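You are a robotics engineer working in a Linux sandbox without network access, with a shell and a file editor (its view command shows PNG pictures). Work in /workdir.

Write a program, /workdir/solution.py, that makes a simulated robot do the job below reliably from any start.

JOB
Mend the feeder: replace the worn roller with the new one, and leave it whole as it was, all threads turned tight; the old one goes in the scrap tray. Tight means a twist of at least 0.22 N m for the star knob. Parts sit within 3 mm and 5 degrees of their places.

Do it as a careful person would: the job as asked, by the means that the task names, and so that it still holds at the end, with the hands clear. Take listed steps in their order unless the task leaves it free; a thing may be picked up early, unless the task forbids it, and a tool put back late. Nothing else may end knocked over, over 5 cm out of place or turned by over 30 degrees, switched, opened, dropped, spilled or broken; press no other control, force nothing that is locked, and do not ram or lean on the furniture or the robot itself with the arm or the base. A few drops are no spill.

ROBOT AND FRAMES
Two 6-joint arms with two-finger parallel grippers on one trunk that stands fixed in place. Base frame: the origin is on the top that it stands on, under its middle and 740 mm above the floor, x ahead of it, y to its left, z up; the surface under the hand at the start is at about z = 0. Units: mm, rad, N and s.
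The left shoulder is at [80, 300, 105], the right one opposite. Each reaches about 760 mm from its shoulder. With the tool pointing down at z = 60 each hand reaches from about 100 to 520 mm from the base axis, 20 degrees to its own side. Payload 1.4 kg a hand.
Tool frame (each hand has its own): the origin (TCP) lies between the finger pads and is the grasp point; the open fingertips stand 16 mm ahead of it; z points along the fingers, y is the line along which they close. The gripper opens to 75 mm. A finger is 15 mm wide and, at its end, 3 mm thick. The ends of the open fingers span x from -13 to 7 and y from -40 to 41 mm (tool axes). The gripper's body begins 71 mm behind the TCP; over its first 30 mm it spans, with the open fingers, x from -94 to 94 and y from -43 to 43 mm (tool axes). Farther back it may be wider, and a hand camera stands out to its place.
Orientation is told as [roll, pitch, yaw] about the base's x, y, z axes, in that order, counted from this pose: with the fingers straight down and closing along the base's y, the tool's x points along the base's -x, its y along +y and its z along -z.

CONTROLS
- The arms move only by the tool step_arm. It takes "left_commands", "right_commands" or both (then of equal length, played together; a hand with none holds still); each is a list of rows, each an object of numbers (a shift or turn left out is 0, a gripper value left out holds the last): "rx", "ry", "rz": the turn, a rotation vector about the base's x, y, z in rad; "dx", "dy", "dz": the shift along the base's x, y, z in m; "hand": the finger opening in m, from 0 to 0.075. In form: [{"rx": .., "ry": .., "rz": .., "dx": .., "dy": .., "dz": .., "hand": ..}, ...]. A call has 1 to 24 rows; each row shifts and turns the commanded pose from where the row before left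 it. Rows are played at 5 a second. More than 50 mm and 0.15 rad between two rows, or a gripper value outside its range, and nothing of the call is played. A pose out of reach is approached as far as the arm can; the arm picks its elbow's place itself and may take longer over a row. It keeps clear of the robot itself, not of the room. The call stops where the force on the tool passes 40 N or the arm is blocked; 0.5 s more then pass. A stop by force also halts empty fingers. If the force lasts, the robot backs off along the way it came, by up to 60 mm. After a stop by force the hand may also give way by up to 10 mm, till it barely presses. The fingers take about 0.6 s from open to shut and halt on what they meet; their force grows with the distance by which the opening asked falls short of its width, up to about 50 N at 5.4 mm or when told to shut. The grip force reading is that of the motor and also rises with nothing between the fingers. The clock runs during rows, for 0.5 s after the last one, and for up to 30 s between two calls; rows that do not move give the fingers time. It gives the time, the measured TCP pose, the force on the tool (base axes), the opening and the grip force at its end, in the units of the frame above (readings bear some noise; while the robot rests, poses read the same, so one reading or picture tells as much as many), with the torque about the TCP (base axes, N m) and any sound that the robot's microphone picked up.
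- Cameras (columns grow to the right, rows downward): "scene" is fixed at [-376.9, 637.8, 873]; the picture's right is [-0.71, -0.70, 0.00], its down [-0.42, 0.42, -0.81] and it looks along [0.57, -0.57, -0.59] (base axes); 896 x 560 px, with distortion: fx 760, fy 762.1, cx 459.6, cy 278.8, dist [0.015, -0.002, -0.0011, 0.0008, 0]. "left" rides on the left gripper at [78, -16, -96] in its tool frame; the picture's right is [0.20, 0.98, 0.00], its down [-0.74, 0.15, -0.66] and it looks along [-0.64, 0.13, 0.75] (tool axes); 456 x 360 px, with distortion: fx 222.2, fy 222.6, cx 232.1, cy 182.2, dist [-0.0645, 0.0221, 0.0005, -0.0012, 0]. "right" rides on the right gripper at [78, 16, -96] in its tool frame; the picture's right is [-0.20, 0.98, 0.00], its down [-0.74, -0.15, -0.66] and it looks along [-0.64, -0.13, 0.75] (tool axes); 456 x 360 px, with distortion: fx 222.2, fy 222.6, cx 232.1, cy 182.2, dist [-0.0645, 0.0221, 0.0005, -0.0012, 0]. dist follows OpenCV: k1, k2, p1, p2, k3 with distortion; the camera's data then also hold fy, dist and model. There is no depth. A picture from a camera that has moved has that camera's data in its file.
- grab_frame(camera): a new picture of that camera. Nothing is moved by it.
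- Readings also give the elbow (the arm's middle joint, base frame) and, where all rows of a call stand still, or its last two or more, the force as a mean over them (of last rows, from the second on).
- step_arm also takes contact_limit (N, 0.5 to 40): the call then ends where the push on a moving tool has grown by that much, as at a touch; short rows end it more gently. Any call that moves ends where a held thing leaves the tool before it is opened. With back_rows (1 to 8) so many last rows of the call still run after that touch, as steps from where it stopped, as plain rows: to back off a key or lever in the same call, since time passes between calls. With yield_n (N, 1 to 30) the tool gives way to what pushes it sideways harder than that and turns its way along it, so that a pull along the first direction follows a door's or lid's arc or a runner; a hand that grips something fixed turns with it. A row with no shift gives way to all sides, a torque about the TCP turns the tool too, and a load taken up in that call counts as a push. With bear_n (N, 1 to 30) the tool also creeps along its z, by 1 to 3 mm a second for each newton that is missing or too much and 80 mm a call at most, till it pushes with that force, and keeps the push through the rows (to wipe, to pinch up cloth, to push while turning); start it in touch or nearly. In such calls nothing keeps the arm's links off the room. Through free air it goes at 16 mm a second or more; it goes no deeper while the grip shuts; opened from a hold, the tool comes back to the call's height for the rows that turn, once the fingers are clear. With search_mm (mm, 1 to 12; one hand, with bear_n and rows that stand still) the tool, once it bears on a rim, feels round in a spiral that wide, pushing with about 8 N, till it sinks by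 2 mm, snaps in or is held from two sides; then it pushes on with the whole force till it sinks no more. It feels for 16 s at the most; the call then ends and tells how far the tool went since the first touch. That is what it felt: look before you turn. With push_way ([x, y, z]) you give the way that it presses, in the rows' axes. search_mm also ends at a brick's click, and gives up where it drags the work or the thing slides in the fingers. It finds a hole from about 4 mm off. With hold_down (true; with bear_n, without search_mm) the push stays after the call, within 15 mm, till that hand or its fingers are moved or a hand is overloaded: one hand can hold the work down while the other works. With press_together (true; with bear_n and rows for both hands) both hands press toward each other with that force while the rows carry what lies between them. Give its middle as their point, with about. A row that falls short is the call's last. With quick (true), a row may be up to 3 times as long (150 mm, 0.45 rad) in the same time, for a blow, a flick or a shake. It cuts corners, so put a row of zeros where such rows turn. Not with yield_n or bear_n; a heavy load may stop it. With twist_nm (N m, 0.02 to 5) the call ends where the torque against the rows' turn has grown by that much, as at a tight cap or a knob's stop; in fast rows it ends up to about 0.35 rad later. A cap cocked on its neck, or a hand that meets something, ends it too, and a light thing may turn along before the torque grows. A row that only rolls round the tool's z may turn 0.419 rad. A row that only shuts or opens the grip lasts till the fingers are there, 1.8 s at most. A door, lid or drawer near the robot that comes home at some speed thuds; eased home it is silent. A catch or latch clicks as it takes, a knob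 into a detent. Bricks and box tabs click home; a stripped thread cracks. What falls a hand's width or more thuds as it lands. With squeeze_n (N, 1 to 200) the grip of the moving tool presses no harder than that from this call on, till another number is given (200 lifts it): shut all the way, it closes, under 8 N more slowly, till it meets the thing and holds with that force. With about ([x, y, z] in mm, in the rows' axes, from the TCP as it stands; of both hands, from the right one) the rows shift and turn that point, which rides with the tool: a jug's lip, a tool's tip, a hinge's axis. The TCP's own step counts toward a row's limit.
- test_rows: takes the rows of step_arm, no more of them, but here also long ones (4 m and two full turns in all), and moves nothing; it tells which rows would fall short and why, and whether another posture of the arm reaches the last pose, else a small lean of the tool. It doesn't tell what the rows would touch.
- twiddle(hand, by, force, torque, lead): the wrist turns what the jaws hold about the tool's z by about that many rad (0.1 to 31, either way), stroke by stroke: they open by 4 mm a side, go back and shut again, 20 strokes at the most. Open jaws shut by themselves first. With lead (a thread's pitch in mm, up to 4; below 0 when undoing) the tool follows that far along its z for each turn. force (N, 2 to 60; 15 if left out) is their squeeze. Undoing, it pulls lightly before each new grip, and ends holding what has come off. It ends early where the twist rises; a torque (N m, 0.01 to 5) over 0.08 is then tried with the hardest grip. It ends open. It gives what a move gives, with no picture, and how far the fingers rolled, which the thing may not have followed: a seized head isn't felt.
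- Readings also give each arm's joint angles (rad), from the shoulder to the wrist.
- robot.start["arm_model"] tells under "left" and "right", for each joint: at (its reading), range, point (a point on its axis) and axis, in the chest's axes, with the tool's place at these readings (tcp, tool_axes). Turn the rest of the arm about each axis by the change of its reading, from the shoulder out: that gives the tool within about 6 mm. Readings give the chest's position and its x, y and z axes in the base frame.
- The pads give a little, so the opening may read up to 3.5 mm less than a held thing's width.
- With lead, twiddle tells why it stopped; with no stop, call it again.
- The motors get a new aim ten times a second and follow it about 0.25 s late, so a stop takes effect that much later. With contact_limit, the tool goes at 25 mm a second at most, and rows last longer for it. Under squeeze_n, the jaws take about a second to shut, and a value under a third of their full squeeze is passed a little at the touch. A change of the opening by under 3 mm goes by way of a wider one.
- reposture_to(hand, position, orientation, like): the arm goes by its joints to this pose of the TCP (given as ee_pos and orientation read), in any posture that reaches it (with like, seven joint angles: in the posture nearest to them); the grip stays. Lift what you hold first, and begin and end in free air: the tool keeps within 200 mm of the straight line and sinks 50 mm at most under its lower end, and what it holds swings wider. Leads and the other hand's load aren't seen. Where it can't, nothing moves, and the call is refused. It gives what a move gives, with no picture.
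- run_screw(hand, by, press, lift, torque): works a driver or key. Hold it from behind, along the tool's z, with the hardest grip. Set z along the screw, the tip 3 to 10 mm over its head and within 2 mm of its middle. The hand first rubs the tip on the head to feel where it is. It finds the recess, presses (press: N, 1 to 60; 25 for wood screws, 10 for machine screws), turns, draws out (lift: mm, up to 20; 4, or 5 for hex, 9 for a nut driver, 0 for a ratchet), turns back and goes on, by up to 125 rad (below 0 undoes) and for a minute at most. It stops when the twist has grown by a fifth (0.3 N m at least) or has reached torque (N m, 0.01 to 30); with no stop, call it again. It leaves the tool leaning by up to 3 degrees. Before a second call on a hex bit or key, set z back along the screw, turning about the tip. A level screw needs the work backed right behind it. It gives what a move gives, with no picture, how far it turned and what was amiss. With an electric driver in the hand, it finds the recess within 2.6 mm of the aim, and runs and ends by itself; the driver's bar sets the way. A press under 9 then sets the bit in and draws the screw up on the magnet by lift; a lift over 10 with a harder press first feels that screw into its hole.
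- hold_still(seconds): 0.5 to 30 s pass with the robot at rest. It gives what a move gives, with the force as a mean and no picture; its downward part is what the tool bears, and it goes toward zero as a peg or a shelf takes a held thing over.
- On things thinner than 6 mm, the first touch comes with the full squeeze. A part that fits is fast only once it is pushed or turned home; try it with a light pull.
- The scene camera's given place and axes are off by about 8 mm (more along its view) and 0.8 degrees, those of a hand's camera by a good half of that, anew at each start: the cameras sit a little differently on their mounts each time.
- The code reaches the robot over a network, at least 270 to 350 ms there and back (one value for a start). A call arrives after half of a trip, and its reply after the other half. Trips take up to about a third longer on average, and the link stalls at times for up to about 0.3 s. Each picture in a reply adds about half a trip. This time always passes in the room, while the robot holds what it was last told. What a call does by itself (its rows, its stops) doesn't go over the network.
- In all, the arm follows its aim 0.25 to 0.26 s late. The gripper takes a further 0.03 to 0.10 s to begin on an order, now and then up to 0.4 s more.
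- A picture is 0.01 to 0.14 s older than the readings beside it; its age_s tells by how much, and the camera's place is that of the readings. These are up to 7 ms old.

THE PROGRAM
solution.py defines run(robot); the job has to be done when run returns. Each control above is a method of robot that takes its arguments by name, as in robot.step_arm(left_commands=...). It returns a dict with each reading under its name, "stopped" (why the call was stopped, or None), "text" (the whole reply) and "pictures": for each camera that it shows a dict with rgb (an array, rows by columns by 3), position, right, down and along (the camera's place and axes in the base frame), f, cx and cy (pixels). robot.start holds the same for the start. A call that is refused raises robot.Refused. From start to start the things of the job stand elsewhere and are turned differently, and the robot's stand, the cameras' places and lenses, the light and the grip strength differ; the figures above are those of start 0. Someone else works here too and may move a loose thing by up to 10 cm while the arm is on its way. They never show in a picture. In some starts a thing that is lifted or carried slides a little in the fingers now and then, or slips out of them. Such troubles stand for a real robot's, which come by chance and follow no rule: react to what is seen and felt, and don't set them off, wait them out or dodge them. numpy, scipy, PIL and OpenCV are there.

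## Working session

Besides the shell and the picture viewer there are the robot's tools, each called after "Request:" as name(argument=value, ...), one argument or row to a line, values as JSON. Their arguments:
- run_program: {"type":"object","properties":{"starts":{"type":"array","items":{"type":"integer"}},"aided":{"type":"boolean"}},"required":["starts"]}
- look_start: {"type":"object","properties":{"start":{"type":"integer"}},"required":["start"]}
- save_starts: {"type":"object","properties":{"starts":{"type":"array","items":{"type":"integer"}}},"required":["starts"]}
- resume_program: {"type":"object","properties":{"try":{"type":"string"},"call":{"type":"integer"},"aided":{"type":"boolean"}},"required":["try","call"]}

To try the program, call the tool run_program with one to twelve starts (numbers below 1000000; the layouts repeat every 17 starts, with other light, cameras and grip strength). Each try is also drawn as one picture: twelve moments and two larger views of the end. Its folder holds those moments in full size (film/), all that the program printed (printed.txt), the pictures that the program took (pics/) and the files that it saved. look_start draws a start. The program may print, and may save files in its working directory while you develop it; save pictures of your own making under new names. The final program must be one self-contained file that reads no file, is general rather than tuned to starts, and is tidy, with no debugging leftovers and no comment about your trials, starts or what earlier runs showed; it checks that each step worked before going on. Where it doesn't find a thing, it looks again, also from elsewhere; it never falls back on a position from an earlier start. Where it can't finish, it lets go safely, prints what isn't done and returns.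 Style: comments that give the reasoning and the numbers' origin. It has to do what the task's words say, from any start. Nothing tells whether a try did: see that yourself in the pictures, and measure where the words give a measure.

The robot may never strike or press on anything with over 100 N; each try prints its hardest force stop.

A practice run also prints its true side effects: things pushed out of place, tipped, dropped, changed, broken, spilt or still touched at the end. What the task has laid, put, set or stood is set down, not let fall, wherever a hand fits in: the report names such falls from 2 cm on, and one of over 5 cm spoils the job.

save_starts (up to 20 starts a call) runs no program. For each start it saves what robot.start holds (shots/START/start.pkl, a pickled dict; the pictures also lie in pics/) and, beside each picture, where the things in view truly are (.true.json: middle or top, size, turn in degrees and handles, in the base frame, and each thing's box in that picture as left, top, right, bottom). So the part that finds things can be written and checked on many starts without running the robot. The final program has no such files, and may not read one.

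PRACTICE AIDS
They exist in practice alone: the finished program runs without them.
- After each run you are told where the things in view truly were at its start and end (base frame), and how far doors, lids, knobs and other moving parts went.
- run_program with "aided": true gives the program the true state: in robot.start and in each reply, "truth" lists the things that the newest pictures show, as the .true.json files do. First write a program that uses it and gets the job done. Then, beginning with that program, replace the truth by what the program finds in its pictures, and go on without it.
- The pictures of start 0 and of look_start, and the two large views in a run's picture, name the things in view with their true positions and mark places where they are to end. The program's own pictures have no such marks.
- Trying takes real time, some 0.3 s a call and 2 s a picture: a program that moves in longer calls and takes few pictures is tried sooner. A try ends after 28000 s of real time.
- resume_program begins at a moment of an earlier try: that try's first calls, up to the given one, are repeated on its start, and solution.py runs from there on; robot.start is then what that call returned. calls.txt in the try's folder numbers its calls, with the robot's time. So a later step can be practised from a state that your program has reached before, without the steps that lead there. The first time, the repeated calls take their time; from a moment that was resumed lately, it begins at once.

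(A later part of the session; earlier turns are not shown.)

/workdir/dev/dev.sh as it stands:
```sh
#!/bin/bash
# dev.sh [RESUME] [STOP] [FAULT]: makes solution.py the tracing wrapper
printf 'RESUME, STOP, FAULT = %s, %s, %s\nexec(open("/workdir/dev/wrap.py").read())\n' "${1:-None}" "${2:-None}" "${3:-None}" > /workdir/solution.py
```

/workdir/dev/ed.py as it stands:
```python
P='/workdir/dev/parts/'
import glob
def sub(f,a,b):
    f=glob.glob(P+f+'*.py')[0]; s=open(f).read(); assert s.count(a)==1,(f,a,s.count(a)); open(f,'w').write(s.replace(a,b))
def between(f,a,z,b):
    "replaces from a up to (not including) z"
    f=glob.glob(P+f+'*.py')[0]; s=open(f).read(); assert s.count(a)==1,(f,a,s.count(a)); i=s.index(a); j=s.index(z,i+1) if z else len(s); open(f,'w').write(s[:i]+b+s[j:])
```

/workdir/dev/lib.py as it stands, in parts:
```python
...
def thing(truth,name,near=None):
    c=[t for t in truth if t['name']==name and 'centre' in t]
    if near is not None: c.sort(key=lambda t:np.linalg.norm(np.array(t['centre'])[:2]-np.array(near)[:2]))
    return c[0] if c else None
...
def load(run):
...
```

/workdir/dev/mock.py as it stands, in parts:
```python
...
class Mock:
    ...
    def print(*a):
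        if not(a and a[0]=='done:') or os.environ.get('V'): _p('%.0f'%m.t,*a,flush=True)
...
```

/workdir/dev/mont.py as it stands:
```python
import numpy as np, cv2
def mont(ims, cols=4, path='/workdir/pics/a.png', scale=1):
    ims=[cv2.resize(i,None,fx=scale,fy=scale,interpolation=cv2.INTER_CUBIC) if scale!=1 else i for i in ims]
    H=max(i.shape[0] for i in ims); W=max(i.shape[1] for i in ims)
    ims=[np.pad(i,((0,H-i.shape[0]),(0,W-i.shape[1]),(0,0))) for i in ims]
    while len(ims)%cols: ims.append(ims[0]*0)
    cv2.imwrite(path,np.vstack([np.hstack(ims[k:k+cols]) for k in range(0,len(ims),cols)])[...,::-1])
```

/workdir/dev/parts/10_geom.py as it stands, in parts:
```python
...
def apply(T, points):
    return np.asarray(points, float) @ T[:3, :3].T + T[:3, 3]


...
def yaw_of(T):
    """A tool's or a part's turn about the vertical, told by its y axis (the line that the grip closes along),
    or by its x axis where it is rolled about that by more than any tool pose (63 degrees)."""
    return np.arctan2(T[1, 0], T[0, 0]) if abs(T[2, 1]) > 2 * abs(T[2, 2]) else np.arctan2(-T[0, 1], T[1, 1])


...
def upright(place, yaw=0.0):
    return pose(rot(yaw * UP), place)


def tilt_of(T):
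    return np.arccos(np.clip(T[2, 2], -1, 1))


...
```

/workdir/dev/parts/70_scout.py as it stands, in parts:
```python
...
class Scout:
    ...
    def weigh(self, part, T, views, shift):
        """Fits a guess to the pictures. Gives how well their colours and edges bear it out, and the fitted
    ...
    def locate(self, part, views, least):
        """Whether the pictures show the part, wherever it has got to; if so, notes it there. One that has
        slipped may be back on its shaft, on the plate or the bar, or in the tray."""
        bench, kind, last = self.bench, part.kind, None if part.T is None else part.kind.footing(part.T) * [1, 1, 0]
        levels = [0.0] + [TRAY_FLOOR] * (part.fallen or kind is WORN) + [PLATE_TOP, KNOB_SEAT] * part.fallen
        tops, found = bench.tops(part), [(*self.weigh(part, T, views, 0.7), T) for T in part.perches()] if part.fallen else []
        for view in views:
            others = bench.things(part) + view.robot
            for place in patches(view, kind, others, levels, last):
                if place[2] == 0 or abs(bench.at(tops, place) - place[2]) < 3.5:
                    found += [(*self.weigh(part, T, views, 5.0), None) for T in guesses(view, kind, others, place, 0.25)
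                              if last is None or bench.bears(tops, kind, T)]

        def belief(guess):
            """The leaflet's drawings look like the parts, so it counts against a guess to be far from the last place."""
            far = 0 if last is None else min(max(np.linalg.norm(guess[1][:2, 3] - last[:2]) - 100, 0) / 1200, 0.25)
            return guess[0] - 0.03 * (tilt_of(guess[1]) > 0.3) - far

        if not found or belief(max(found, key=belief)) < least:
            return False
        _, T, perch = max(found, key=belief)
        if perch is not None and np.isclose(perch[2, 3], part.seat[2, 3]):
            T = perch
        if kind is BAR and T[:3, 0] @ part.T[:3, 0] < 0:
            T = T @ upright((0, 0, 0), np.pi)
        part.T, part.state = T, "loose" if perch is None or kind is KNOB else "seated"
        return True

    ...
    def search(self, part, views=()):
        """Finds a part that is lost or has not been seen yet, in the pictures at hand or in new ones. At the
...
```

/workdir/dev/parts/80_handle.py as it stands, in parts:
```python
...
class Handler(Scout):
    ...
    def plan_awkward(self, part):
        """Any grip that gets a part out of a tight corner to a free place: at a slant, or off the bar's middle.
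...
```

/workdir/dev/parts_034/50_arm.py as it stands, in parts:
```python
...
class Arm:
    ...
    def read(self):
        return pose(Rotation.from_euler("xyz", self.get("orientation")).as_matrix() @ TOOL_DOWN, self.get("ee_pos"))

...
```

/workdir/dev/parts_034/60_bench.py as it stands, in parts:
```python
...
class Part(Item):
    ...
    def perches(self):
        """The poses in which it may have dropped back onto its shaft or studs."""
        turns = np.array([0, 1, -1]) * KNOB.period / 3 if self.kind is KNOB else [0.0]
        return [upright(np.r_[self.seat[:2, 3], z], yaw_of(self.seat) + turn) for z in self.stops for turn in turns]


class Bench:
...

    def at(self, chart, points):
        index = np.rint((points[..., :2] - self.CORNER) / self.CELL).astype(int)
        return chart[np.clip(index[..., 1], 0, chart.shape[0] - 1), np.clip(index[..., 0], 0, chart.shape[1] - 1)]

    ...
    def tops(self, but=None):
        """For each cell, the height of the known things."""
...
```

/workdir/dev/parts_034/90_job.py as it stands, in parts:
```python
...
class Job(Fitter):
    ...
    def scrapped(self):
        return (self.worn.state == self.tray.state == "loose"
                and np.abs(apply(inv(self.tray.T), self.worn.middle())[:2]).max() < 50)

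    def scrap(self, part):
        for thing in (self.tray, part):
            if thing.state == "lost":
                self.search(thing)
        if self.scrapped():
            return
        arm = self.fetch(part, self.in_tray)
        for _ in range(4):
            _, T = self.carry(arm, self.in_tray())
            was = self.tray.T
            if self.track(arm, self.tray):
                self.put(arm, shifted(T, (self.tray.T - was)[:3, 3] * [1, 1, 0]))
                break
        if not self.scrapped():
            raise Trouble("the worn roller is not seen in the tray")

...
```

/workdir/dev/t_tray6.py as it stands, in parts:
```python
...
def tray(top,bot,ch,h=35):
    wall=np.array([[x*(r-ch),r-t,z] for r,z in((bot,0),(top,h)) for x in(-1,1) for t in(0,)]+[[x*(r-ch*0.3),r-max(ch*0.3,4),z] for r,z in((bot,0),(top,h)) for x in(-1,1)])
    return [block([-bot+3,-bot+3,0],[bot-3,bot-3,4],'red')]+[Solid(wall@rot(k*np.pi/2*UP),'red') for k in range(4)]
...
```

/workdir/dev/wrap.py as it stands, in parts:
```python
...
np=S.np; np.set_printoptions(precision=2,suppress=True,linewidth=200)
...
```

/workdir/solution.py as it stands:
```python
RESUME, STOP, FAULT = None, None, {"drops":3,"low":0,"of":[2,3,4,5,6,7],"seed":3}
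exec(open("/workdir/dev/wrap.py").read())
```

Request:
run_program(
  starts=[120,121,122,123,124,125,126,127],
  aided=true,
)

```text
start 120: the program ran to its end; ended at 948 s after 386 calls; force stops 0; side effects: unit roller worn was dropped, not set down; picture: runs/038_start120/film.png
truly, at the start (base frame, mm): rubber roller middle [370.0, 110.0, 43.0], turned -90.0 degrees; brass collar middle [370.0, 110.0, 73.0], turned -90.0 degrees; new roller middle [203.0, 98.0, 21.0], turned 67.0 degrees; brass collar middle [370.0, 50.0, 73.0], turned -90.0 degrees; rubber roller middle [370.0, -10.0, 43.0], turned -90.0 degrees; brass collar middle [370.0, -10.0, 73.0], turned -90.0 degrees; bridge bar middle [370.0, 50.0, 90.0], turned -90.0 degrees; star knob middle [370.0, 165.0, 110.0], turned -90.0 degrees; star knob middle [370.0, -65.0, 110.0], turned -90.0 degrees; worn roller middle [370.0, 50.0, 43.0], turned -90.0 degrees; scrap tray top [246.0, -147.0, 4.0], turned -125.0 degrees; scrap tray middle [246.0, -147.0, 18.0], turned -125.0 degrees; leaflet middle [617.0, 115.0, 133.0], turned -94.0 degrees; edge band roll middle [700.0, -450.0, 11.0], turned -65.0 degrees
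truly, at the end (base frame, mm): rubber roller middle [370.0, 110.0, 43.0], turned -90.0 degrees; brass collar middle [370.0, 110.0, 73.0], turned -90.0 degrees; new roller middle [370.0, 50.0, 43.0], turned -170.0 degrees; brass collar middle [370.0, 50.0, 73.0], turned -64.0 degrees; rubber roller middle [370.0, -10.0, 43.0], turned -92.0 degrees; brass collar middle [370.0, -10.0, 73.0], turned -92.0 degrees; bridge bar middle [370.0, 50.0, 90.0], turned -90.0 degrees; star knob middle [370.0, 165.0, 110.0], turned -26.0 degrees; star knob middle [370.0, -65.0, 110.0], turned -29.0 degrees; worn roller middle [247.0, -99.0, 21.0], turned 26.0 degrees; scrap tray top [215.0, -186.0, 4.0], turned -120.0 degrees; scrap tray middle [215.0, -186.0, 18.0], turned -120.0 degrees
139 #47 done: take off the left knob
268 #90 done: take off the right knob
295 #103 INJECTED drop of bar at [366.9, 128.0, 138.8]
298 #105 the bar slipped out of the fingers
384 #140 done: take off the bar
413 #156 done: take off the collar
437 #167 INJECTED drop of worn roller at [333.6, -29.0, 145.3]
440 #169 the worn roller slipped out of the fingers
469 #180 done: put the worn roller in the scrap tray
512 #200 done: put on the new roller
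531 #209 INJECTED drop of collar at [318.3, 87.2, 100.4]
534 #211 the collar slipped out of the fingers
630 #266 done: put on the collar
667 #295 done: put on the bar
797 #338 done: put on the right knob
819 #346 the left knob was not where it had been
942 #385 done: put on the left knob
948 #386 END real 1214 cpu 105

start 121: the program ran to its end; ended at 1032 s after 441 calls; force stops 0; side effects: none; picture: runs/038_start121/film.png
truly, at the start (base frame, mm): rubber roller middle [370.0, 360.0, 43.0], turned -90.0 degrees; brass collar middle [370.0, 360.0, 73.0], turned -90.0 degrees; new roller middle [324.0, 503.0, 21.0], turned 179.0 degrees; brass collar middle [370.0, 300.0, 73.0], turned -90.0 degrees; rubber roller middle [370.0, 240.0, 43.0], turned -90.0 degrees; brass collar middle [370.0, 240.0, 73.0], turned -90.0 degrees; bridge bar middle [370.0, 300.0, 90.0], turned -90.0 degrees; star knob middle [370.0, 415.0, 110.0], turned -90.0 degrees; star knob middle [370.0, 185.0, 110.0], turned -90.0 degrees; worn roller middle [370.0, 300.0, 43.0], turned -90.0 degrees; scrap tray middle [226.0, 122.0, 18.0], turned -62.0 degrees; leaflet middle [668.0, 259.0, 133.0], turned -86.0 degrees; edge band roll middle [700.0, -200.0, 11.0], turned -65.0 degrees
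truly, at the end (base frame, mm): rubber roller middle [370.0, 360.0, 43.0], turned -90.0 degrees; brass collar middle [370.0, 360.0, 73.0], turned -90.0 degrees; new roller middle [370.0, 300.0, 43.0], turned 50.0 degrees; brass collar middle [370.0, 300.0, 73.0], turned 51.0 degrees; rubber roller middle [370.0, 240.0, 43.0], turned -90.0 degrees; brass collar middle [370.0, 240.0, 73.0], turned -90.0 degrees; bridge bar middle [371.0, 299.0, 90.0], turned -90.0 degrees; star knob middle [370.0, 415.0, 110.0], turned 20.0 degrees; star knob middle [370.0, 185.0, 110.0], turned -21.0 degrees; worn roller middle [222.0, 122.0, 25.0], turned -67.0 degrees; scrap tray middle [224.0, 120.0, 18.0], turned -61.0 degrees
135 #45 done: take off the left knob
245 #76 done: take off the right knob
262 #85 INJECTED drop of bar at [299.7, 435.1, 95.9]
264 #87 the bar slipped out of the fingers
364 #137 done: take off the bar
395 #155 done: take off the collar
415 #166 INJECTED drop of worn roller at [340.1, 229.0, 141.0]
418 #168 the worn roller slipped out of the fingers
518 #224 done: put the worn roller in the scrap tray
556 #248 done: put on the new roller
582 #265 done: put on the collar
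604 #277 INJECTED drop of bar at [312.0, 10.4, 78.6]
606 #279 the bar slipped out of the fingers
681 #313 done: put on the bar
803 #353 done: put on the right knob
818 #359 the left knob was not where it had been
1027 #440 done: put on the left knob
1031 #441 END real 1348 cpu 114

start 122: the program ran to its end; ended at 1097 s after 465 calls; force stops 0; side effects: none; picture: runs/038_start122/film.png
truly, at the start (base frame, mm): rubber roller middle [270.0, 360.0, 43.0], turned -90.0 degrees; brass collar middle [270.0, 360.0, 73.0], turned -90.0 degrees; new roller middle [126.0, 509.0, 21.0], turned -179.0 degrees; brass collar middle [270.0, 300.0, 73.0], turned -90.0 degrees; rubber roller middle [270.0, 240.0, 43.0], turned -90.0 degrees; brass collar middle [270.0, 240.0, 73.0], turned -90.0 degrees; bridge bar middle [270.0, 300.0, 90.0], turned -90.0 degrees; star knob middle [270.0, 415.0, 110.0], turned -90.0 degrees; star knob middle [270.0, 185.0, 110.0], turned -90.0 degrees; worn roller middle [270.0, 300.0, 43.0], turned -90.0 degrees; scrap tray top [193.0, 38.0, 4.0], turned -117.0 degrees; leaflet middle [456.0, 237.0, 133.0], turned -95.0 degrees; edge band roll middle [600.0, -200.0, 11.0], turned -65.0 degrees; scrap tray middle [193.0, 38.0, 18.0], turned -117.0 degrees
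truly, at the end (base frame, mm): rubber roller middle [270.0, 360.0, 43.0], turned -90.0 degrees; brass collar middle [270.0, 360.0, 73.0], turned -90.0 degrees; new roller middle [270.0, 300.0, 43.0], turned 15.0 degrees; brass collar middle [270.0, 300.0, 73.0], turned -96.0 degrees; rubber roller middle [270.0, 240.0, 43.0], turned -90.0 degrees; brass collar middle [270.0, 240.0, 73.0], turned -90.0 degrees; bridge bar middle [271.0, 299.0, 90.0], turned -90.0 degrees; star knob middle [270.0, 415.0, 110.0], turned 27.0 degrees; star knob middle [270.0, 185.0, 110.0], turned -32.0 degrees; worn roller middle [192.0, 41.0, 25.0], turned -74.0 degrees; scrap tray top [193.0, 38.0, 4.0], turned -117.0 degrees
130 #42 the left knob slipped out of the fingers
174 #66 done: take off the left knob
285 #98 done: take off the right knob
310 #112 INJECTED drop of bar at [267.0, 415.5, 137.0]
313 #114 the bar slipped out of the fingers
427 #169 done: take off the bar
448 #180 INJECTED drop of collar at [304.4, 221.6, 125.3]
450 #182 the collar slipped out of the fingers
492 #206 done: take off the collar
523 #224 done: put the worn roller in the scrap tray
553 #240 the new roller has turned in the fingers
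597 #266 done: put on the new roller
629 #288 done: put on the collar
650 #299 INJECTED drop of bar at [311.2, -4.4, 92.0]
653 #301 the bar slipped out of the fingers
744 #334 the bar was not where it had been
785 #353 done: put on the bar
914 #396 done: put on the right knob
928 #402 the left knob was not where it had been
1093 #464 done: put on the left knob
1096 #465 END real 1414 cpu 142

start 123: the program ran to its end; ended at 990 s after 423 calls; force stops 0; side effects: none; picture: runs/038_start123/film.png
truly, at the start (base frame, mm): rubber roller middle [320.0, 310.0, 43.0], turned -90.0 degrees; brass collar middle [320.0, 310.0, 73.0], turned -90.0 degrees; new roller middle [202.0, 508.0, 21.0], turned -88.0 degrees; brass collar middle [320.0, 250.0, 73.0], turned -90.0 degrees; rubber roller middle [320.0, 190.0, 43.0], turned -90.0 degrees; brass collar middle [320.0, 190.0, 73.0], turned -90.0 degrees; bridge bar middle [320.0, 250.0, 90.0], turned -90.0 degrees; star knob middle [320.0, 365.0, 110.0], turned -90.0 degrees; star knob middle [320.0, 135.0, 110.0], turned -90.0 degrees; worn roller middle [320.0, 250.0, 43.0], turned -90.0 degrees; scrap tray top [166.0, 39.0, 4.0], turned -91.0 degrees; leaflet middle [539.0, 230.0, 133.0], turned -104.0 degrees; edge band roll middle [650.0, -250.0, 11.0], turned -65.0 degrees; scrap tray middle [166.0, 39.0, 18.0], turned -91.0 degrees
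truly, at the end (base frame, mm): rubber roller middle [320.0, 310.0, 43.0], turned -90.0 degrees; brass collar middle [320.0, 310.0, 73.0], turned -90.0 degrees; new roller middle [320.0, 250.0, 43.0], turned 122.0 degrees; brass collar middle [320.0, 250.0, 73.0], turned 178.0 degrees; rubber roller middle [320.0, 190.0, 43.0], turned -90.0 degrees; brass collar middle [320.0, 190.0, 73.0], turned -90.0 degrees; bridge bar middle [319.0, 251.0, 90.0], turned -90.0 degrees; star knob middle [320.0, 365.0, 110.0], turned -48.0 degrees; star knob middle [320.0, 135.0, 110.0], turned -35.0 degrees; worn roller middle [166.0, 42.0, 25.0], turned -90.0 degrees; scrap tray top [166.0, 39.0, 4.0], turned -91.0 degrees
134 #45 done: take off the left knob
245 #76 done: take off the right knob
264 #87 INJECTED drop of bar at [325.5, 302.6, 137.9]
267 #89 the bar slipped out of the fingers
403 #152 done: take off the bar
423 #162 INJECTED drop of collar at [247.4, 161.8, 78.1]
426 #164 the collar slipped out of the fingers
514 #217 done: take off the collar
544 #235 done: put the worn roller in the scrap tray
578 #253 done: put on the new roller
603 #270 done: put on the collar
626 #283 INJECTED drop of bar at [310.1, 11.9, 75.1]
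628 #285 the bar slipped out of the fingers
748 #347 done: put on the bar
867 #385 done: put on the right knob
986 #422 done: put on the left knob
990 #423 END real 1306 cpu 117

start 124: the program ran to its end; ended at 1033 s after 416 calls; force stops 0; side effects: none; picture: runs/038_start124/film.png
truly, at the start (base frame, mm): rubber roller middle [370.0, 110.0, 43.0], turned -90.0 degrees; brass collar middle [370.0, 110.0, 73.0], turned -90.0 degrees; new roller middle [357.0, 286.0, 21.0], turned -131.0 degrees; brass collar middle [370.0, 50.0, 73.0], turned -90.0 degrees; rubber roller middle [370.0, -10.0, 43.0], turned -90.0 degrees; brass collar middle [370.0, -10.0, 73.0], turned -90.0 degrees; bridge bar middle [370.0, 50.0, 90.0], turned -90.0 degrees; star knob middle [370.0, 165.0, 110.0], turned -90.0 degrees; star knob middle [370.0, -65.0, 110.0], turned -90.0 degrees; worn roller middle [370.0, 50.0, 43.0], turned -90.0 degrees; scrap tray middle [206.0, -167.0, 18.0], turned -107.0 degrees; leaflet middle [604.0, 96.0, 133.0], turned -82.0 degrees; edge band roll middle [700.0, -450.0, 11.0], turned -65.0 degrees
truly, at the end (base frame, mm): rubber roller middle [370.0, 110.0, 43.0], turned -90.0 degrees; brass collar middle [370.0, 110.0, 73.0], turned -90.0 degrees; new roller middle [370.0, 50.0, 43.0], turned -55.0 degrees; brass collar middle [370.0, 50.0, 73.0], turned 75.0 degrees; rubber roller middle [370.0, -10.0, 43.0], turned -90.0 degrees; brass collar middle [370.0, -10.0, 73.0], turned -90.0 degrees; bridge bar middle [369.0, 51.0, 90.0], turned -90.0 degrees; star knob middle [370.0, 165.0, 110.0], turned -28.0 degrees; star knob middle [370.0, -65.0, 110.0], turned -147.0 degrees; worn roller middle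 [205.0, -176.0, 25.0], turned 28.0 degrees; scrap tray middle [206.0, -167.0, 18.0], turned -107.0 degrees
144 #49 done: take off the left knob
286 #95 done: take off the right knob
320 #112 INJECTED drop of bar at [268.7, 56.2, 46.5]
323 #114 the bar slipped out of the fingers
407 #147 done: take off the bar
428 #160 INJECTED drop of collar at [271.2, 55.4, 59.6]
430 #162 the collar slipped out of the fingers
475 #187 done: take off the collar
519 #209 done: put the worn roller in the scrap tray
554 #228 done: put on the new roller
574 #238 INJECTED drop of collar at [291.4, 87.9, 72.9]
577 #240 the collar slipped out of the fingers
666 #279 the collar was not where it had been
702 #298 done: put on the collar
742 #318 done: put on the bar
888 #366 done: put on the right knob
1026 #415 done: put on the left knob
1033 #416 END real 1295 cpu 101

start 125: the program ran to its end; ended at 1028 s after 411 calls; force stops 0; side effects: none; picture: runs/038_start125/film.png
truly, at the start (base frame, mm): rubber roller middle [370.0, 310.0, 43.0], turned -90.0 degrees; brass collar middle [370.0, 310.0, 73.0], turned -90.0 degrees; new roller middle [350.0, 496.0, 21.0], turned 10.0 degrees; brass collar middle [370.0, 250.0, 73.0], turned -90.0 degrees; rubber roller middle [370.0, 190.0, 43.0], turned -90.0 degrees; brass collar middle [370.0, 190.0, 73.0], turned -90.0 degrees; bridge bar middle [370.0, 250.0, 90.0], turned -90.0 degrees; star knob middle [370.0, 365.0, 110.0], turned -90.0 degrees; star knob middle [370.0, 135.0, 110.0], turned -90.0 degrees; worn roller middle [370.0, 250.0, 43.0], turned -90.0 degrees; leaflet middle [571.0, 175.0, 133.0], turned -85.0 degrees; scrap tray middle [300.0, -91.0, 18.0], turned -72.0 degrees; edge band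 roll middle [700.0, -250.0, 11.0], turned -65.0 degrees
truly, at the end (base frame, mm): rubber roller middle [370.0, 310.0, 43.0], turned -90.0 degrees; brass collar middle [370.0, 310.0, 73.0], turned -90.0 degrees; new roller middle [370.0, 250.0, 43.0], turned -117.0 degrees; brass collar middle [370.0, 250.0, 73.0], turned -85.0 degrees; rubber roller middle [370.0, 190.0, 43.0], turned -89.0 degrees; bridge bar middle [369.0, 251.0, 90.0], turned -90.0 degrees; star knob middle [370.0, 365.0, 110.0], turned -52.0 degrees; star knob middle [370.0, 135.0, 110.0], turned -29.0 degrees; worn roller middle [299.0, -87.0, 25.0], turned -165.0 degrees; scrap tray middle [300.0, -91.0, 18.0], turned -72.0 degrees
148 #47 done: take off the left knob
257 #78 done: take off the right knob
273 #90 INJECTED drop of bar at [345.6, 202.0, 140.2]
276 #92 the bar slipped out of the fingers
410 #139 the left hand met something on its way down
474 #164 done: take off the bar
511 #180 done: take off the collar
533 #191 INJECTED drop of worn roller at [387.9, 160.7, 156.3]
535 #193 the worn roller slipped out of the fingers
624 #240 done: put the worn roller in the scrap tray
660 #260 done: put on the new roller
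679 #272 INJECTED drop of collar at [283.0, 191.7, 76.1]
681 #274 the collar slipped out of the fingers
724 #301 done: put on the collar
760 #324 done: put on the bar
774 #330 the right knob was not where it had been
900 #371 done: put on the right knob
1024 #410 done: put on the left knob
1028 #411 END real 1378 cpu 150

start 126: the program ran to its end; ended at 993 s after 432 calls; force stops 0; side effects: none; picture: runs/038_start126/film.png
truly, at the start (base frame, mm): rubber roller middle [370.0, 110.0, 43.0], turned -90.0 degrees; brass collar middle [370.0, 110.0, 73.0], turned -90.0 degrees; new roller middle [242.0, 107.0, 21.0], turned 20.0 degrees; brass collar middle [370.0, 50.0, 73.0], turned -90.0 degrees; rubber roller middle [370.0, -10.0, 43.0], turned -90.0 degrees; brass collar middle [370.0, -10.0, 73.0], turned -90.0 degrees; bridge bar middle [370.0, 50.0, 90.0], turned -90.0 degrees; star knob middle [370.0, 165.0, 110.0], turned -90.0 degrees; star knob middle [370.0, -65.0, 110.0], turned -90.0 degrees; worn roller middle [370.0, 50.0, 43.0], turned -90.0 degrees; scrap tray top [255.0, -141.0, 4.0], turned -117.0 degrees; scrap tray middle [255.0, -141.0, 18.0], turned -117.0 degrees; leaflet middle [558.0, 46.0, 133.0], turned -93.0 degrees; edge band roll middle [700.0, -450.0, 11.0], turned -65.0 degrees
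truly, at the end (base frame, mm): rubber roller middle [370.0, 110.0, 43.0], turned -90.0 degrees; brass collar middle [370.0, 110.0, 73.0], turned -90.0 degrees; new roller middle [370.0, 50.0, 43.0], turned 14.0 degrees; brass collar middle [370.0, 50.0, 73.0], turned -77.0 degrees; rubber roller middle [370.0, -10.0, 43.0], turned -90.0 degrees; brass collar middle [370.0, -10.0, 73.0], turned -90.0 degrees; bridge bar middle [369.0, 50.0, 90.0], turned -90.0 degrees; star knob middle [370.0, 165.0, 110.0], turned -25.0 degrees; star knob middle [370.0, -65.0, 110.0], turned -25.0 degrees; worn roller middle [256.0, -141.0, 25.0], turned -77.0 degrees; scrap tray top [255.0, -143.0, 4.0], turned -116.0 degrees; scrap tray middle [255.0, -143.0, 18.0], turned -116.0 degrees
144 #48 done: take off the left knob
270 #91 done: take off the right knob
300 #107 INJECTED drop of bar at [229.6, 84.4, 80.1]
302 #109 the bar slipped out of the fingers
474 #175 done: take off the bar
496 #184 the collar slipped out of the fingers
535 #207 done: take off the collar
565 #224 done: put the worn roller in the scrap tray
582 #234 INJECTED drop of new roller at [308.1, 78.3, 116.0]
585 #236 the new roller slipped out of the fingers
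646 #294 done: put on the new roller
669 #309 INJECTED drop of collar at [374.1, 48.6, 89.3]
695 #326 done: put on the collar
738 #349 done: put on the bar
858 #388 done: put on the right knob
986 #431 done: put on the left knob
993 #432 END real 1291 cpu 116

start 127: the program ran to its end; ended at 2292 s after 835 calls; force stops 0; side effects: none; picture: runs/038_start127/film.png
truly, at the start (base frame, mm): rubber roller middle [320.0, 360.0, 43.0], turned -90.0 degrees; brass collar middle [320.0, 360.0, 73.0], turned -90.0 degrees; new roller middle [211.0, 426.0, 21.0], turned 131.0 degrees; brass collar middle [320.0, 300.0, 73.0], turned -90.0 degrees; rubber roller middle [320.0, 240.0, 43.0], turned -90.0 degrees; brass collar middle [320.0, 240.0, 73.0], turned -90.0 degrees; bridge bar middle [320.0, 300.0, 90.0], turned -90.0 degrees; star knob middle [320.0, 415.0, 110.0], turned -90.0 degrees; star knob middle [320.0, 185.0, 110.0], turned -90.0 degrees; worn roller middle [320.0, 300.0, 43.0], turned -90.0 degrees; scrap tray top [223.0, 20.0, 4.0], turned -50.0 degrees; leaflet middle [516.0, 328.0, 133.0], turned -73.0 degrees; edge band roll middle [650.0, -200.0, 11.0], turned -65.0 degrees; scrap tray middle [223.0, 20.0, 18.0], turned -50.0 degrees
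truly, at the end (base frame, mm): rubber roller middle [320.0, 360.0, 43.0], turned -90.0 degrees; brass collar middle [320.0, 360.0, 73.0], turned -90.0 degrees; new roller middle [211.0, 426.0, 21.0], turned 132.0 degrees; brass collar middle [317.0, 102.0, 9.0], turned -120.0 degrees; rubber roller middle [320.0, 240.0, 43.0], turned -90.0 degrees; brass collar middle [320.0, 240.0, 73.0], turned -90.0 degrees; bridge bar middle [43.0, 567.0, 7.0], turned -91.0 degrees; star knob middle [317.0, 497.0, 13.0], turned -16.0 degrees; worn roller middle [321.0, 184.0, 104.0], turned -123.0 degrees; scrap tray top [223.0, 20.0, 4.0], turned -50.0 degrees; leaflet middle [517.0, 329.0, 133.0], turned -73.0 degrees
134 #46 done: take off the left knob
243 #79 done: take off the right knob
260 #88 INJECTED drop of bar at [277.7, 451.9, 138.3]
263 #90 the bar slipped out of the fingers
410 #156 done: take off the bar
439 #173 done: take off the collar
460 #183 INJECTED drop of worn roller at [319.7, 184.1, 156.2]
462 #185 the worn roller slipped out of the fingers
765 #306 the worn roller was not found
1137 #435 the worn roller was not found
1524 #568 the worn roller was not found
1920 #705 the worn roller was not found
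2289 #834 the worn roller was not found
2289 #834 giving up, as the worn roller was not found; not done: put the worn roller in the scrap tray, put on the new roller, put on the collar, put on the bar, put on the right knob, put on the left knob
2292 #835 END real 2816 cpu 413
```

```bash
cd /workdir; f(){ grep -v "      look" runs/$1/trace.txt | awk -v a=$2 -v b=$3 '$1>=a && $1<=b'; echo; }; f 038_start120 413 470; f 038_start122 118 175; f 038_start122 523 600; f 038_start122 650 750; f 038_start125 273 475; f 038_start124 574 702
```

```text
413 #156    track left collar -> True  
413 #156    put left <[270.0, 120.0, 0.0] y-120 t0> -> None  
413 #156 done: take off the collar
413 #156   STATE 4 call 156
413 #156    plan worn roller _ _ None -> (left,<[0.0, 0.0, 37.0] y75 t0>)  
432 #165    take left worn roller <[0.0, 0.0, 37.0] y75 t0> -> None  
437 #167 INJECTED drop of worn roller at [333.6, -29.0, 145.3]
440 #169 the worn roller slipped out of the fingers
447 #173    locate worn roller _ 0.10 -> False  
447 #174    locate worn roller _ 0.10 -> True  1.7s
469 #180    locate worn roller _ 0.28 -> True  2.9s
469 #180    inspect worn roller -> True  4.2s
469 #180    search worn roller -> None  7.8s
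469 #180 done: put the worn roller in the scrap tray
469 #180   STATE 5 call 180
469 #180    plan new roller _ _ None -> (left,<[0.0, 0.0, 37.0] y-45 t0>)  

122 #38    pulls_off -> True  
127 #40    carry left _ -> (_,<[285.0, 495.0, 0.0] y45 t0>)  
130 #42    STOP stopped in row 3 (left hand): the held thing left the tool; the commanded pose is now the measured one
130 #42 the left knob slipped out of the fingers
135 #46    locate left knob _ 0.10 -> True  3.4s
146 #50    locate left knob _ 0.28 -> True  2.6s
146 #50    inspect left knob -> True  3.1s
146 #50    search left knob -> None  6.8s
146 #50    plan left knob _ _ None -> (left,<[0.0, 0.0, 24.0] y60 t0>)  
153 #52    track left left knob -> True  
162 #58    take left left knob <[0.0, 0.0, 24.0] y60 t0> -> None  
165 #59    carry left _ -> (_,<[225.0, 495.0, 0.0] y-15 t0>)  
174 #66    track left left knob -> True  
174 #66    put left <[225.0, 495.0, 0.0] y-15 t0> -> None  
174 #66 done: take off the left knob
174 #66   STATE 1 call 66
174 #66    winder right knob -> W(left,0,90)  

523 #224    track left worn roller -> True  
523 #224    put left <[192.4, 38.9, 4.1] y15 t0> -> None  
523 #224 done: put the worn roller in the scrap tray
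523 #224   STATE 5 call 224
523 #225    plan new roller _ _ None -> (left,<[0.0, 0.0, 37.0] y75 t0>)  
532 #228    track left new roller -> True  
541 #234    take left new roller <[0.0, 0.0, 37.0] y75 t0> -> None  
548 #236    carry left _ -> (_,<[270.0, 299.6, 22.0] y-165 t0>)  
553 #240 the new roller has turned in the fingers
560 #242    carry left _ -> (_,<[165.0, 435.0, 0.0] y-30 t0>)  
569 #249    track left new roller -> True  
569 #249    put left <[165.0, 435.0, 0.0] y-30 t0> -> None  
569 #250    plan new roller _ _ None -> (left,<[0.0, 0.0, 37.0] y75 t0>)  
572 #252    track left new roller -> True  
580 #258    take left new roller <[0.0, 0.0, 37.0] y75 t0> -> None  
587 #259    carry left _ -> (_,<[270.0, 299.6, 22.0] y-165 t0>)  
588 #262    line_up left <[270.0, 299.6, 22.0] y-165 t0> -> None  
590 #263    push_to left <[270.0, 299.6, 22.0] y-165 t0> 89.00 2 -> True  
594 #264    push_to left <[270.0, 299.6, 22.0] y-165 t0> 22.00 6 -> True  
597 #266    insert left -> None  
597 #266 done: put on the new roller
597 #266   STATE 6 call 266
597 #267    plan collar _ _ None -> (left,<[0.0, 0.0, 20.0] y-15 t0>)  

650 #299 INJECTED drop of bar at [311.2, -4.4, 92.0]
653 #301 the bar slipped out of the fingers
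668 #310    locate bar _ 0.28 -> True  5.5s
694 #318    search bar -> None  20.3s
694 #318    plan bar _ _ None -> (left,<[0.0, 0.0, 19.0] y-0 t0>)  
718 #326    locate bar _ 0.28 -> True  5.4s
744 #334    search bar _ -> None  22.2s
744 #334    track left bar -> False  22.5s
744 #334 the bar was not where it had been
744 #334    plan bar _ _ None -> (left,<[0.0, 0.0, 19.0] y-0 t0>)  

273 #90 INJECTED drop of bar at [345.6, 202.0, 140.2]
276 #92 the bar slipped out of the fingers
292 #100    locate bar _ 0.28 -> False  5.4s
317 #108    search bar -> None  22.8s
317 #109    plan_awkward bar -> (left,<[0.0, 21.0, 7.0] y-0 t90>)  
349 #117    locate bar _ 0.28 -> False  5.7s
375 #125    search bar _ -> None  22.6s
390 #127    track left bar -> True  24.1s
399 #133    take left bar <[0.0, 21.0, 7.0] y-0 t90> -> None  25.2s
405 #137    carry left _ -> (_,<[190.0, 197.2, 12.6] y66 t52>)  
410 #139 the left hand met something on its way down
421 #142    carry left _ -> (_,<[214.9, 507.4, 12.6] y-118 t52>)  1.9s
447 #156    locate bar _ 0.28 -> True  3.8s
474 #164    search bar -> None  21.7s
474 #164    put left <[214.9, 507.4, 12.6] y-118 t52> -> None  21.9s
474 #164 done: take off the bar
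474 #164   STATE 3 call 164
474 #164    plan collar _ _ None -> (left,<[0.0, 0.0, 20.0] y-15 t0>)  

574 #238 INJECTED drop of collar at [291.4, 87.9, 72.9]
577 #240 the collar slipped out of the fingers
582 #244    locate collar _ 0.10 -> True  
590 #248    locate collar _ 0.28 -> True  
590 #248    inspect collar -> True  
590 #248    search collar -> None  2.2s
590 #248    plan_awkward collar -> (right,<[-0.0, 9.2, 18.1] y90 t45>)  
607 #252    track right collar -> True  
617 #259    take right collar <[-0.0, 9.2, 18.1] y90 t45> -> None  
626 #261    carry right _ -> (_,<[316.1, -211.5, 2.5] y-145 t12>)  
642 #269    locate collar _ 0.10 -> True  
650 #273    locate collar _ 0.28 -> True  
650 #273    inspect collar -> True  
650 #273    search collar -> None  1.9s
650 #273    put right <[316.1, -211.5, 2.5] y-145 t12> -> None  2.0s
650 #273    plan collar _ _ None -> (right,<[-4.3, -1.2, 22.2] y15 t20>)  3.0s
658 #275    locate collar _ 0.10 -> True  
666 #279    locate collar _ 0.28 -> True  
666 #279    inspect collar -> True  
666 #279    search collar _ -> None  
666 #279    track right collar -> False  1.6s
666 #279 the collar was not where it had been
666 #279    plan collar _ _ None -> (right,<[-4.3, -1.2, 22.2] y15 t20>)  3.7s
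675 #281    track right collar -> True  
684 #287    take right collar <[-4.3, -1.2, 22.2] y15 t20> -> None  
690 #288    carry right _ -> (_,<[371.9, 51.6, 64.0] y30 t0>)  
695 #294    line_up right <[371.9, 51.6, 64.0] y30 t0> -> None  
697 #295    push_to right <[371.9, 51.6, 64.0] y30 t0> 89.00 2 -> True  
699 #296    push_to right <[371.9, 51.6, 64.0] y30 t0> 64.00 6 -> True  
702 #298    insert right -> None  
702 #298 done: put on the collar
702 #298   STATE 7 call 298
702 #298    plan bar _ _ None -> (left,<[1.2, -0.0, 21.9] y180 t5>)  
```

View /workdir/runs/038_start120/film.png

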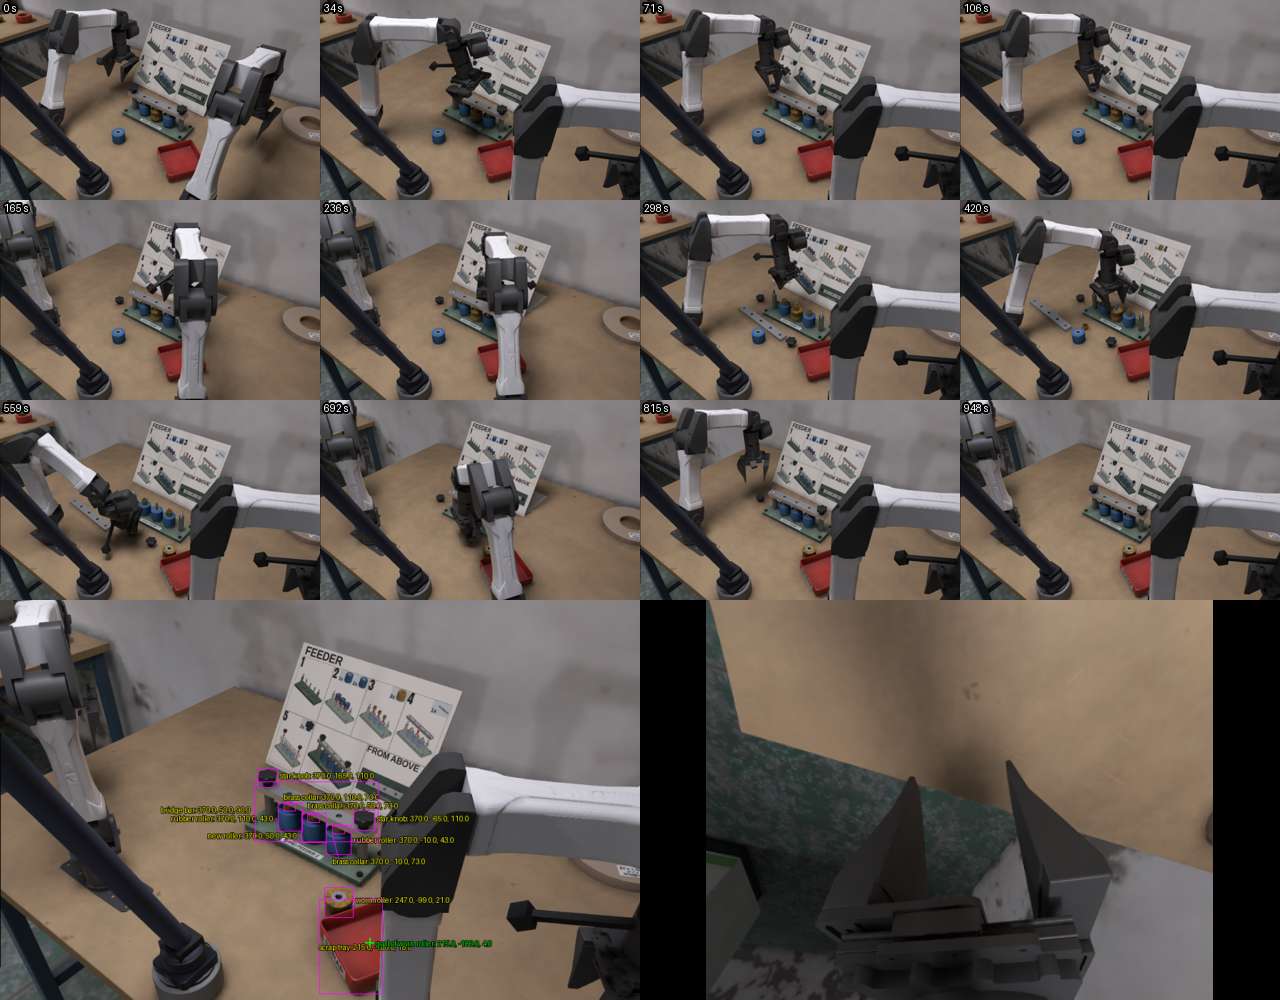

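```bash
cd /workdir/dev; cat > /tmp/t2.py <<'E'
exec(open('/workdir/dev/lib.py').read())
import re
for s in range(120,128):
    run=f'038_start{s}'; L=load(run); tr=open(f'/workdir/runs/{run}/trace.txt').read().split('\n')
    for i,l in enumerate(tr):
        if 'search bar' in l:
            n=int(l.split()[1][1:]); e=next(e for e in L if e['what']=='look' and e['n']>n)
            T=[p for p in e['parts'] if p[0]=='bar'][0]; t=[x for x in L if x['what']=='look' and x['n']<=n and x['truth'] and thing(x['truth'],'bridge bar')][-1]; t=thing(t['truth'],'bridge bar')
            loc=[x for x in tr[:i] if 'locate bar' in x][-1].split('->')[1][:7]
            print(s,n,loc,T[2],'est',apply(T[3],BAR.middle),'yaw %.1f'%np.degrees(yaw_of(T[3])),'tilt %.0f'%np.degrees(tilt_of(T[3])),'true',t['centre'],t.get('turn',t.get('yaw')),t.get('size'), 'frame',e['frame'][:2,3])
    del L
print(t)
E
python3 /tmp/t2.py
```

```text
120 122  True   loose est [279.59 160.46   7.  ] yaw 82.2 tilt 0 true [277.0, 159.0, 7.0] -98.0 [270.0, 32.0, 14.0] frame [372.07  48.94]
121 103  False  loose est [280.28 433.8   11.35] yaw 92.8 tilt 2 true [280.0, 433.0, 7.0] -85.0 [270.0, 32.0, 14.0] frame [368.66 296.64]
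121 296  True   loose est [314.3   14.22   7.  ] yaw 29.1 tilt 0 true [319.0, 14.0, 7.0] -149.0 [270.0, 32.0, 14.0] frame [368.66 296.64]
122 130  False  loose est [203.13 437.9    7.  ] yaw 88.7 tilt 0 true [203.0, 436.0, 7.0] -92.0 [270.0, 32.0, 14.0] frame [269.96 299.62]
122 318  True   loose est [298.12   8.51   7.  ] yaw 56.5 tilt 0 true [299.0, 10.0, 7.0] -123.0 [270.0, 32.0, 14.0] frame [269.96 299.62]
122 334  True   loose est [312.79  33.27   7.  ] yaw 56.9 tilt 0 true [314.0, 36.0, 7.0] -123.0 [270.0, 32.0, 14.0] frame [269.96 299.62]
123 114  True   loose est [453.56 322.23   7.05] yaw 76.4 tilt 0 true [449.0, 322.0, 7.0] -104.0 [270.0, 32.0, 14.0] frame [319.37 250.13]
123 302  True   loose est [312.65  15.69   7.  ] yaw 46.1 tilt 0 true [312.0, 14.0, 7.0] -134.0 [270.0, 32.0, 14.0] frame [319.37 250.13]
124 130  True   loose est [269.26  61.58   7.  ] yaw 91.3 tilt 0 true [267.0, 61.0, 7.0] -90.0 [270.0, 32.0, 14.0] frame [371.88  51.58]
125 108  False  loose est [296.95 207.36  17.61] yaw 96.1 tilt 90 true [297.0, 208.0, 16.0] -84.0 [270.0, 32.0, 14.0] frame [369.6  250.81]
125 125  False  loose est [296.95 207.36  17.61] yaw 96.1 tilt 90 true [297.0, 208.0, 16.0] -84.0 [270.0, 32.0, 14.0] frame [369.6  250.81]
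125 164  True   loose est [225.81 489.9    7.  ] yaw -109.8 tilt 0 true [226.0, 491.0, 7.0] 70.0 [270.0, 32.0, 14.0] frame [369.6  250.81]
126 125  False  loose est [190.73  81.45  17.  ] yaw 98.8 tilt 90 true [193.0, 77.0, 16.0] -81.0 [270.0, 32.0, 14.0] frame [367.67  51.97]
126 158  True   loose est [ 328.66 -266.13    7.  ] yaw 66.0 tilt 0 true [333.0, -268.0, 7.0] -114.0 [270.0, 32.0, 14.0] frame [367.67  51.97]
127 106  False  loose est [244.03 444.37  16.03] yaw 88.9 tilt 90 true [245.0, 446.0, 16.0] -91.0 [270.0, 32.0, 14.0] frame [319.47 299.44]
127 137  True   loose est [119.96 564.21   7.  ] yaw 89.6 tilt 0 true [119.0, 566.0, 7.0] -90.0 [270.0, 32.0, 14.0] frame [319.47 299.44]
{'name': 'bridge bar', 'centre': [119.0, 566.0, 7.0], 'size': [270.0, 32.0, 14.0], 'yaw': -90.0, 'tilt': 180, 'foot_top_z': [0.0, 14.0]}
```

```bash
cd /workdir/dev; cat > /tmp/e.py <<'E'
exec(open('/workdir/dev/ed.py').read())
sub('90','''        for thing in (self.tray, part):
            if thing.state == "lost":
                self.search(thing)
        if self.scrapped():
            return
''','''        """A roller that has dropped into the tray is taken up again and set down, if the fingers fit in."""
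        if "lost" in (self.tray.state, part.state):      # what falls may shove the tray aside
            self.search(self.tray)
        if part.state == "lost":
            self.search(part)
        if self.scrapped() and not (part.fallen and self.plan_awkward(part)):
            return
''')
sub('60','''    def at(self, chart, points):''','''    def pegs(self, part):
        """The poses of a roller or collar that has dropped onto a bare stud, or onto a shaft beside its own."""
        poses = [self.frame.T @ upright([0, y, BAR_SEAT]) for y in STUDS + SHAFTS]
        return [T for T in poses if part.kind not in (KNOB, BAR) and np.linalg.norm((T - part.seat)[:2, 3]) > 10]

    def at(self, chart, points):''')
sub('70','''        tops, found = bench.tops(part), [(*self.weigh(part, T, views, 0.7), T) for T in part.perches()] if part.fallen else []
''','''        tops, found = bench.tops(part), []
        if part.fallen:
            found += [(*self.weigh(part, T, views, 0.7), T) for T in part.perches()]
            on_pegs = [self.weigh(part, T, views, 0.7) for T in bench.pegs(part)]
            found += [(score, T, None) for score, T in on_pegs if score > SURE]
''')
sub('70','''slipped may be back on its shaft, on the plate or the bar, or in the tray."""''','''slipped may be on a shaft or stud, on the plate or the bar, or in the tray."""''')
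E
python3 /tmp/e.py; cd ..; grep -n "STATE 4" runs/038_start127/trace.txt; sed -n '182,188p' runs/038_start127/calls.txt; sed -n '166,172p' runs/038_start120/calls.txt; bash dev/dev.sh '"/workdir/runs/038_start127/state_173.pkl"' 5 '{"lost":("worn roller",[320,184,120],0.0)}'
```

```text
101:439 #173   STATE 4 call 173
182 458.4 s step_arm
183 459.6 s step_arm
184 460.8 s step_arm
185 462.1 s step_arm
186 463.1 s step_arm
187 464.5 s step_arm
188 467.5 s step_arm
166 435.6 s step_arm
167 436.8 s step_arm
168 438.2 s step_arm
169 439.6 s step_arm
170 440.6 s step_arm
171 442.1 s step_arm
172 447.0 s step_arm
```

Request:
resume_program(
  try="038_start127",
  call=187,
  aided=true,
)

```text
start 127: the program ran to its end; ended at 1741 s after 452 calls; force stops 0; side effects: none; picture: runs/039_start127/film.png
truly, at the start (base frame, mm): rubber roller middle [320.0, 360.0, 43.0], turned -90.0 degrees; brass collar middle [320.0, 360.0, 73.0], turned -90.0 degrees; new roller middle [211.0, 426.0, 21.0], turned 131.0 degrees; brass collar middle [320.0, 300.0, 73.0], turned -90.0 degrees; rubber roller middle [320.0, 240.0, 43.0], turned -90.0 degrees; brass collar middle [320.0, 240.0, 73.0], turned -90.0 degrees; bridge bar middle [320.0, 300.0, 90.0], turned -90.0 degrees; star knob middle [320.0, 415.0, 110.0], turned -90.0 degrees; star knob middle [320.0, 185.0, 110.0], turned -90.0 degrees; worn roller middle [320.0, 300.0, 43.0], turned -90.0 degrees; scrap tray top [223.0, 20.0, 4.0], turned -50.0 degrees; leaflet middle [516.0, 328.0, 133.0], turned -73.0 degrees; edge band roll middle [650.0, -200.0, 11.0], turned -65.0 degrees; scrap tray middle [223.0, 20.0, 18.0], turned -50.0 degrees
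truly, at the end (base frame, mm): rubber roller middle [320.0, 360.0, 43.0], turned -90.0 degrees; brass collar middle [320.0, 360.0, 73.0], turned -90.0 degrees; new roller middle [211.0, 426.0, 21.0], turned 132.0 degrees; brass collar middle [317.0, 102.0, 9.0], turned -120.0 degrees; rubber roller middle [320.0, 240.0, 43.0], turned -90.0 degrees; brass collar middle [320.0, 240.0, 73.0], turned -90.0 degrees; bridge bar middle [43.0, 567.0, 7.0], turned -91.0 degrees; star knob middle [317.0, 497.0, 13.0], turned -16.0 degrees; worn roller middle [221.0, 23.0, 25.0], turned 146.0 degrees; scrap tray top [223.0, 20.0, 4.0], turned -50.0 degrees; leaflet middle [516.0, 328.0, 133.0], turned -73.0 degrees
783 #121 the worn roller was not found
1181 #255 the worn roller was not found
1552 #381 the worn roller was not found
1733 #450 done: put the worn roller in the scrap tray
1741 #452 END real 2208 cpu 270
```

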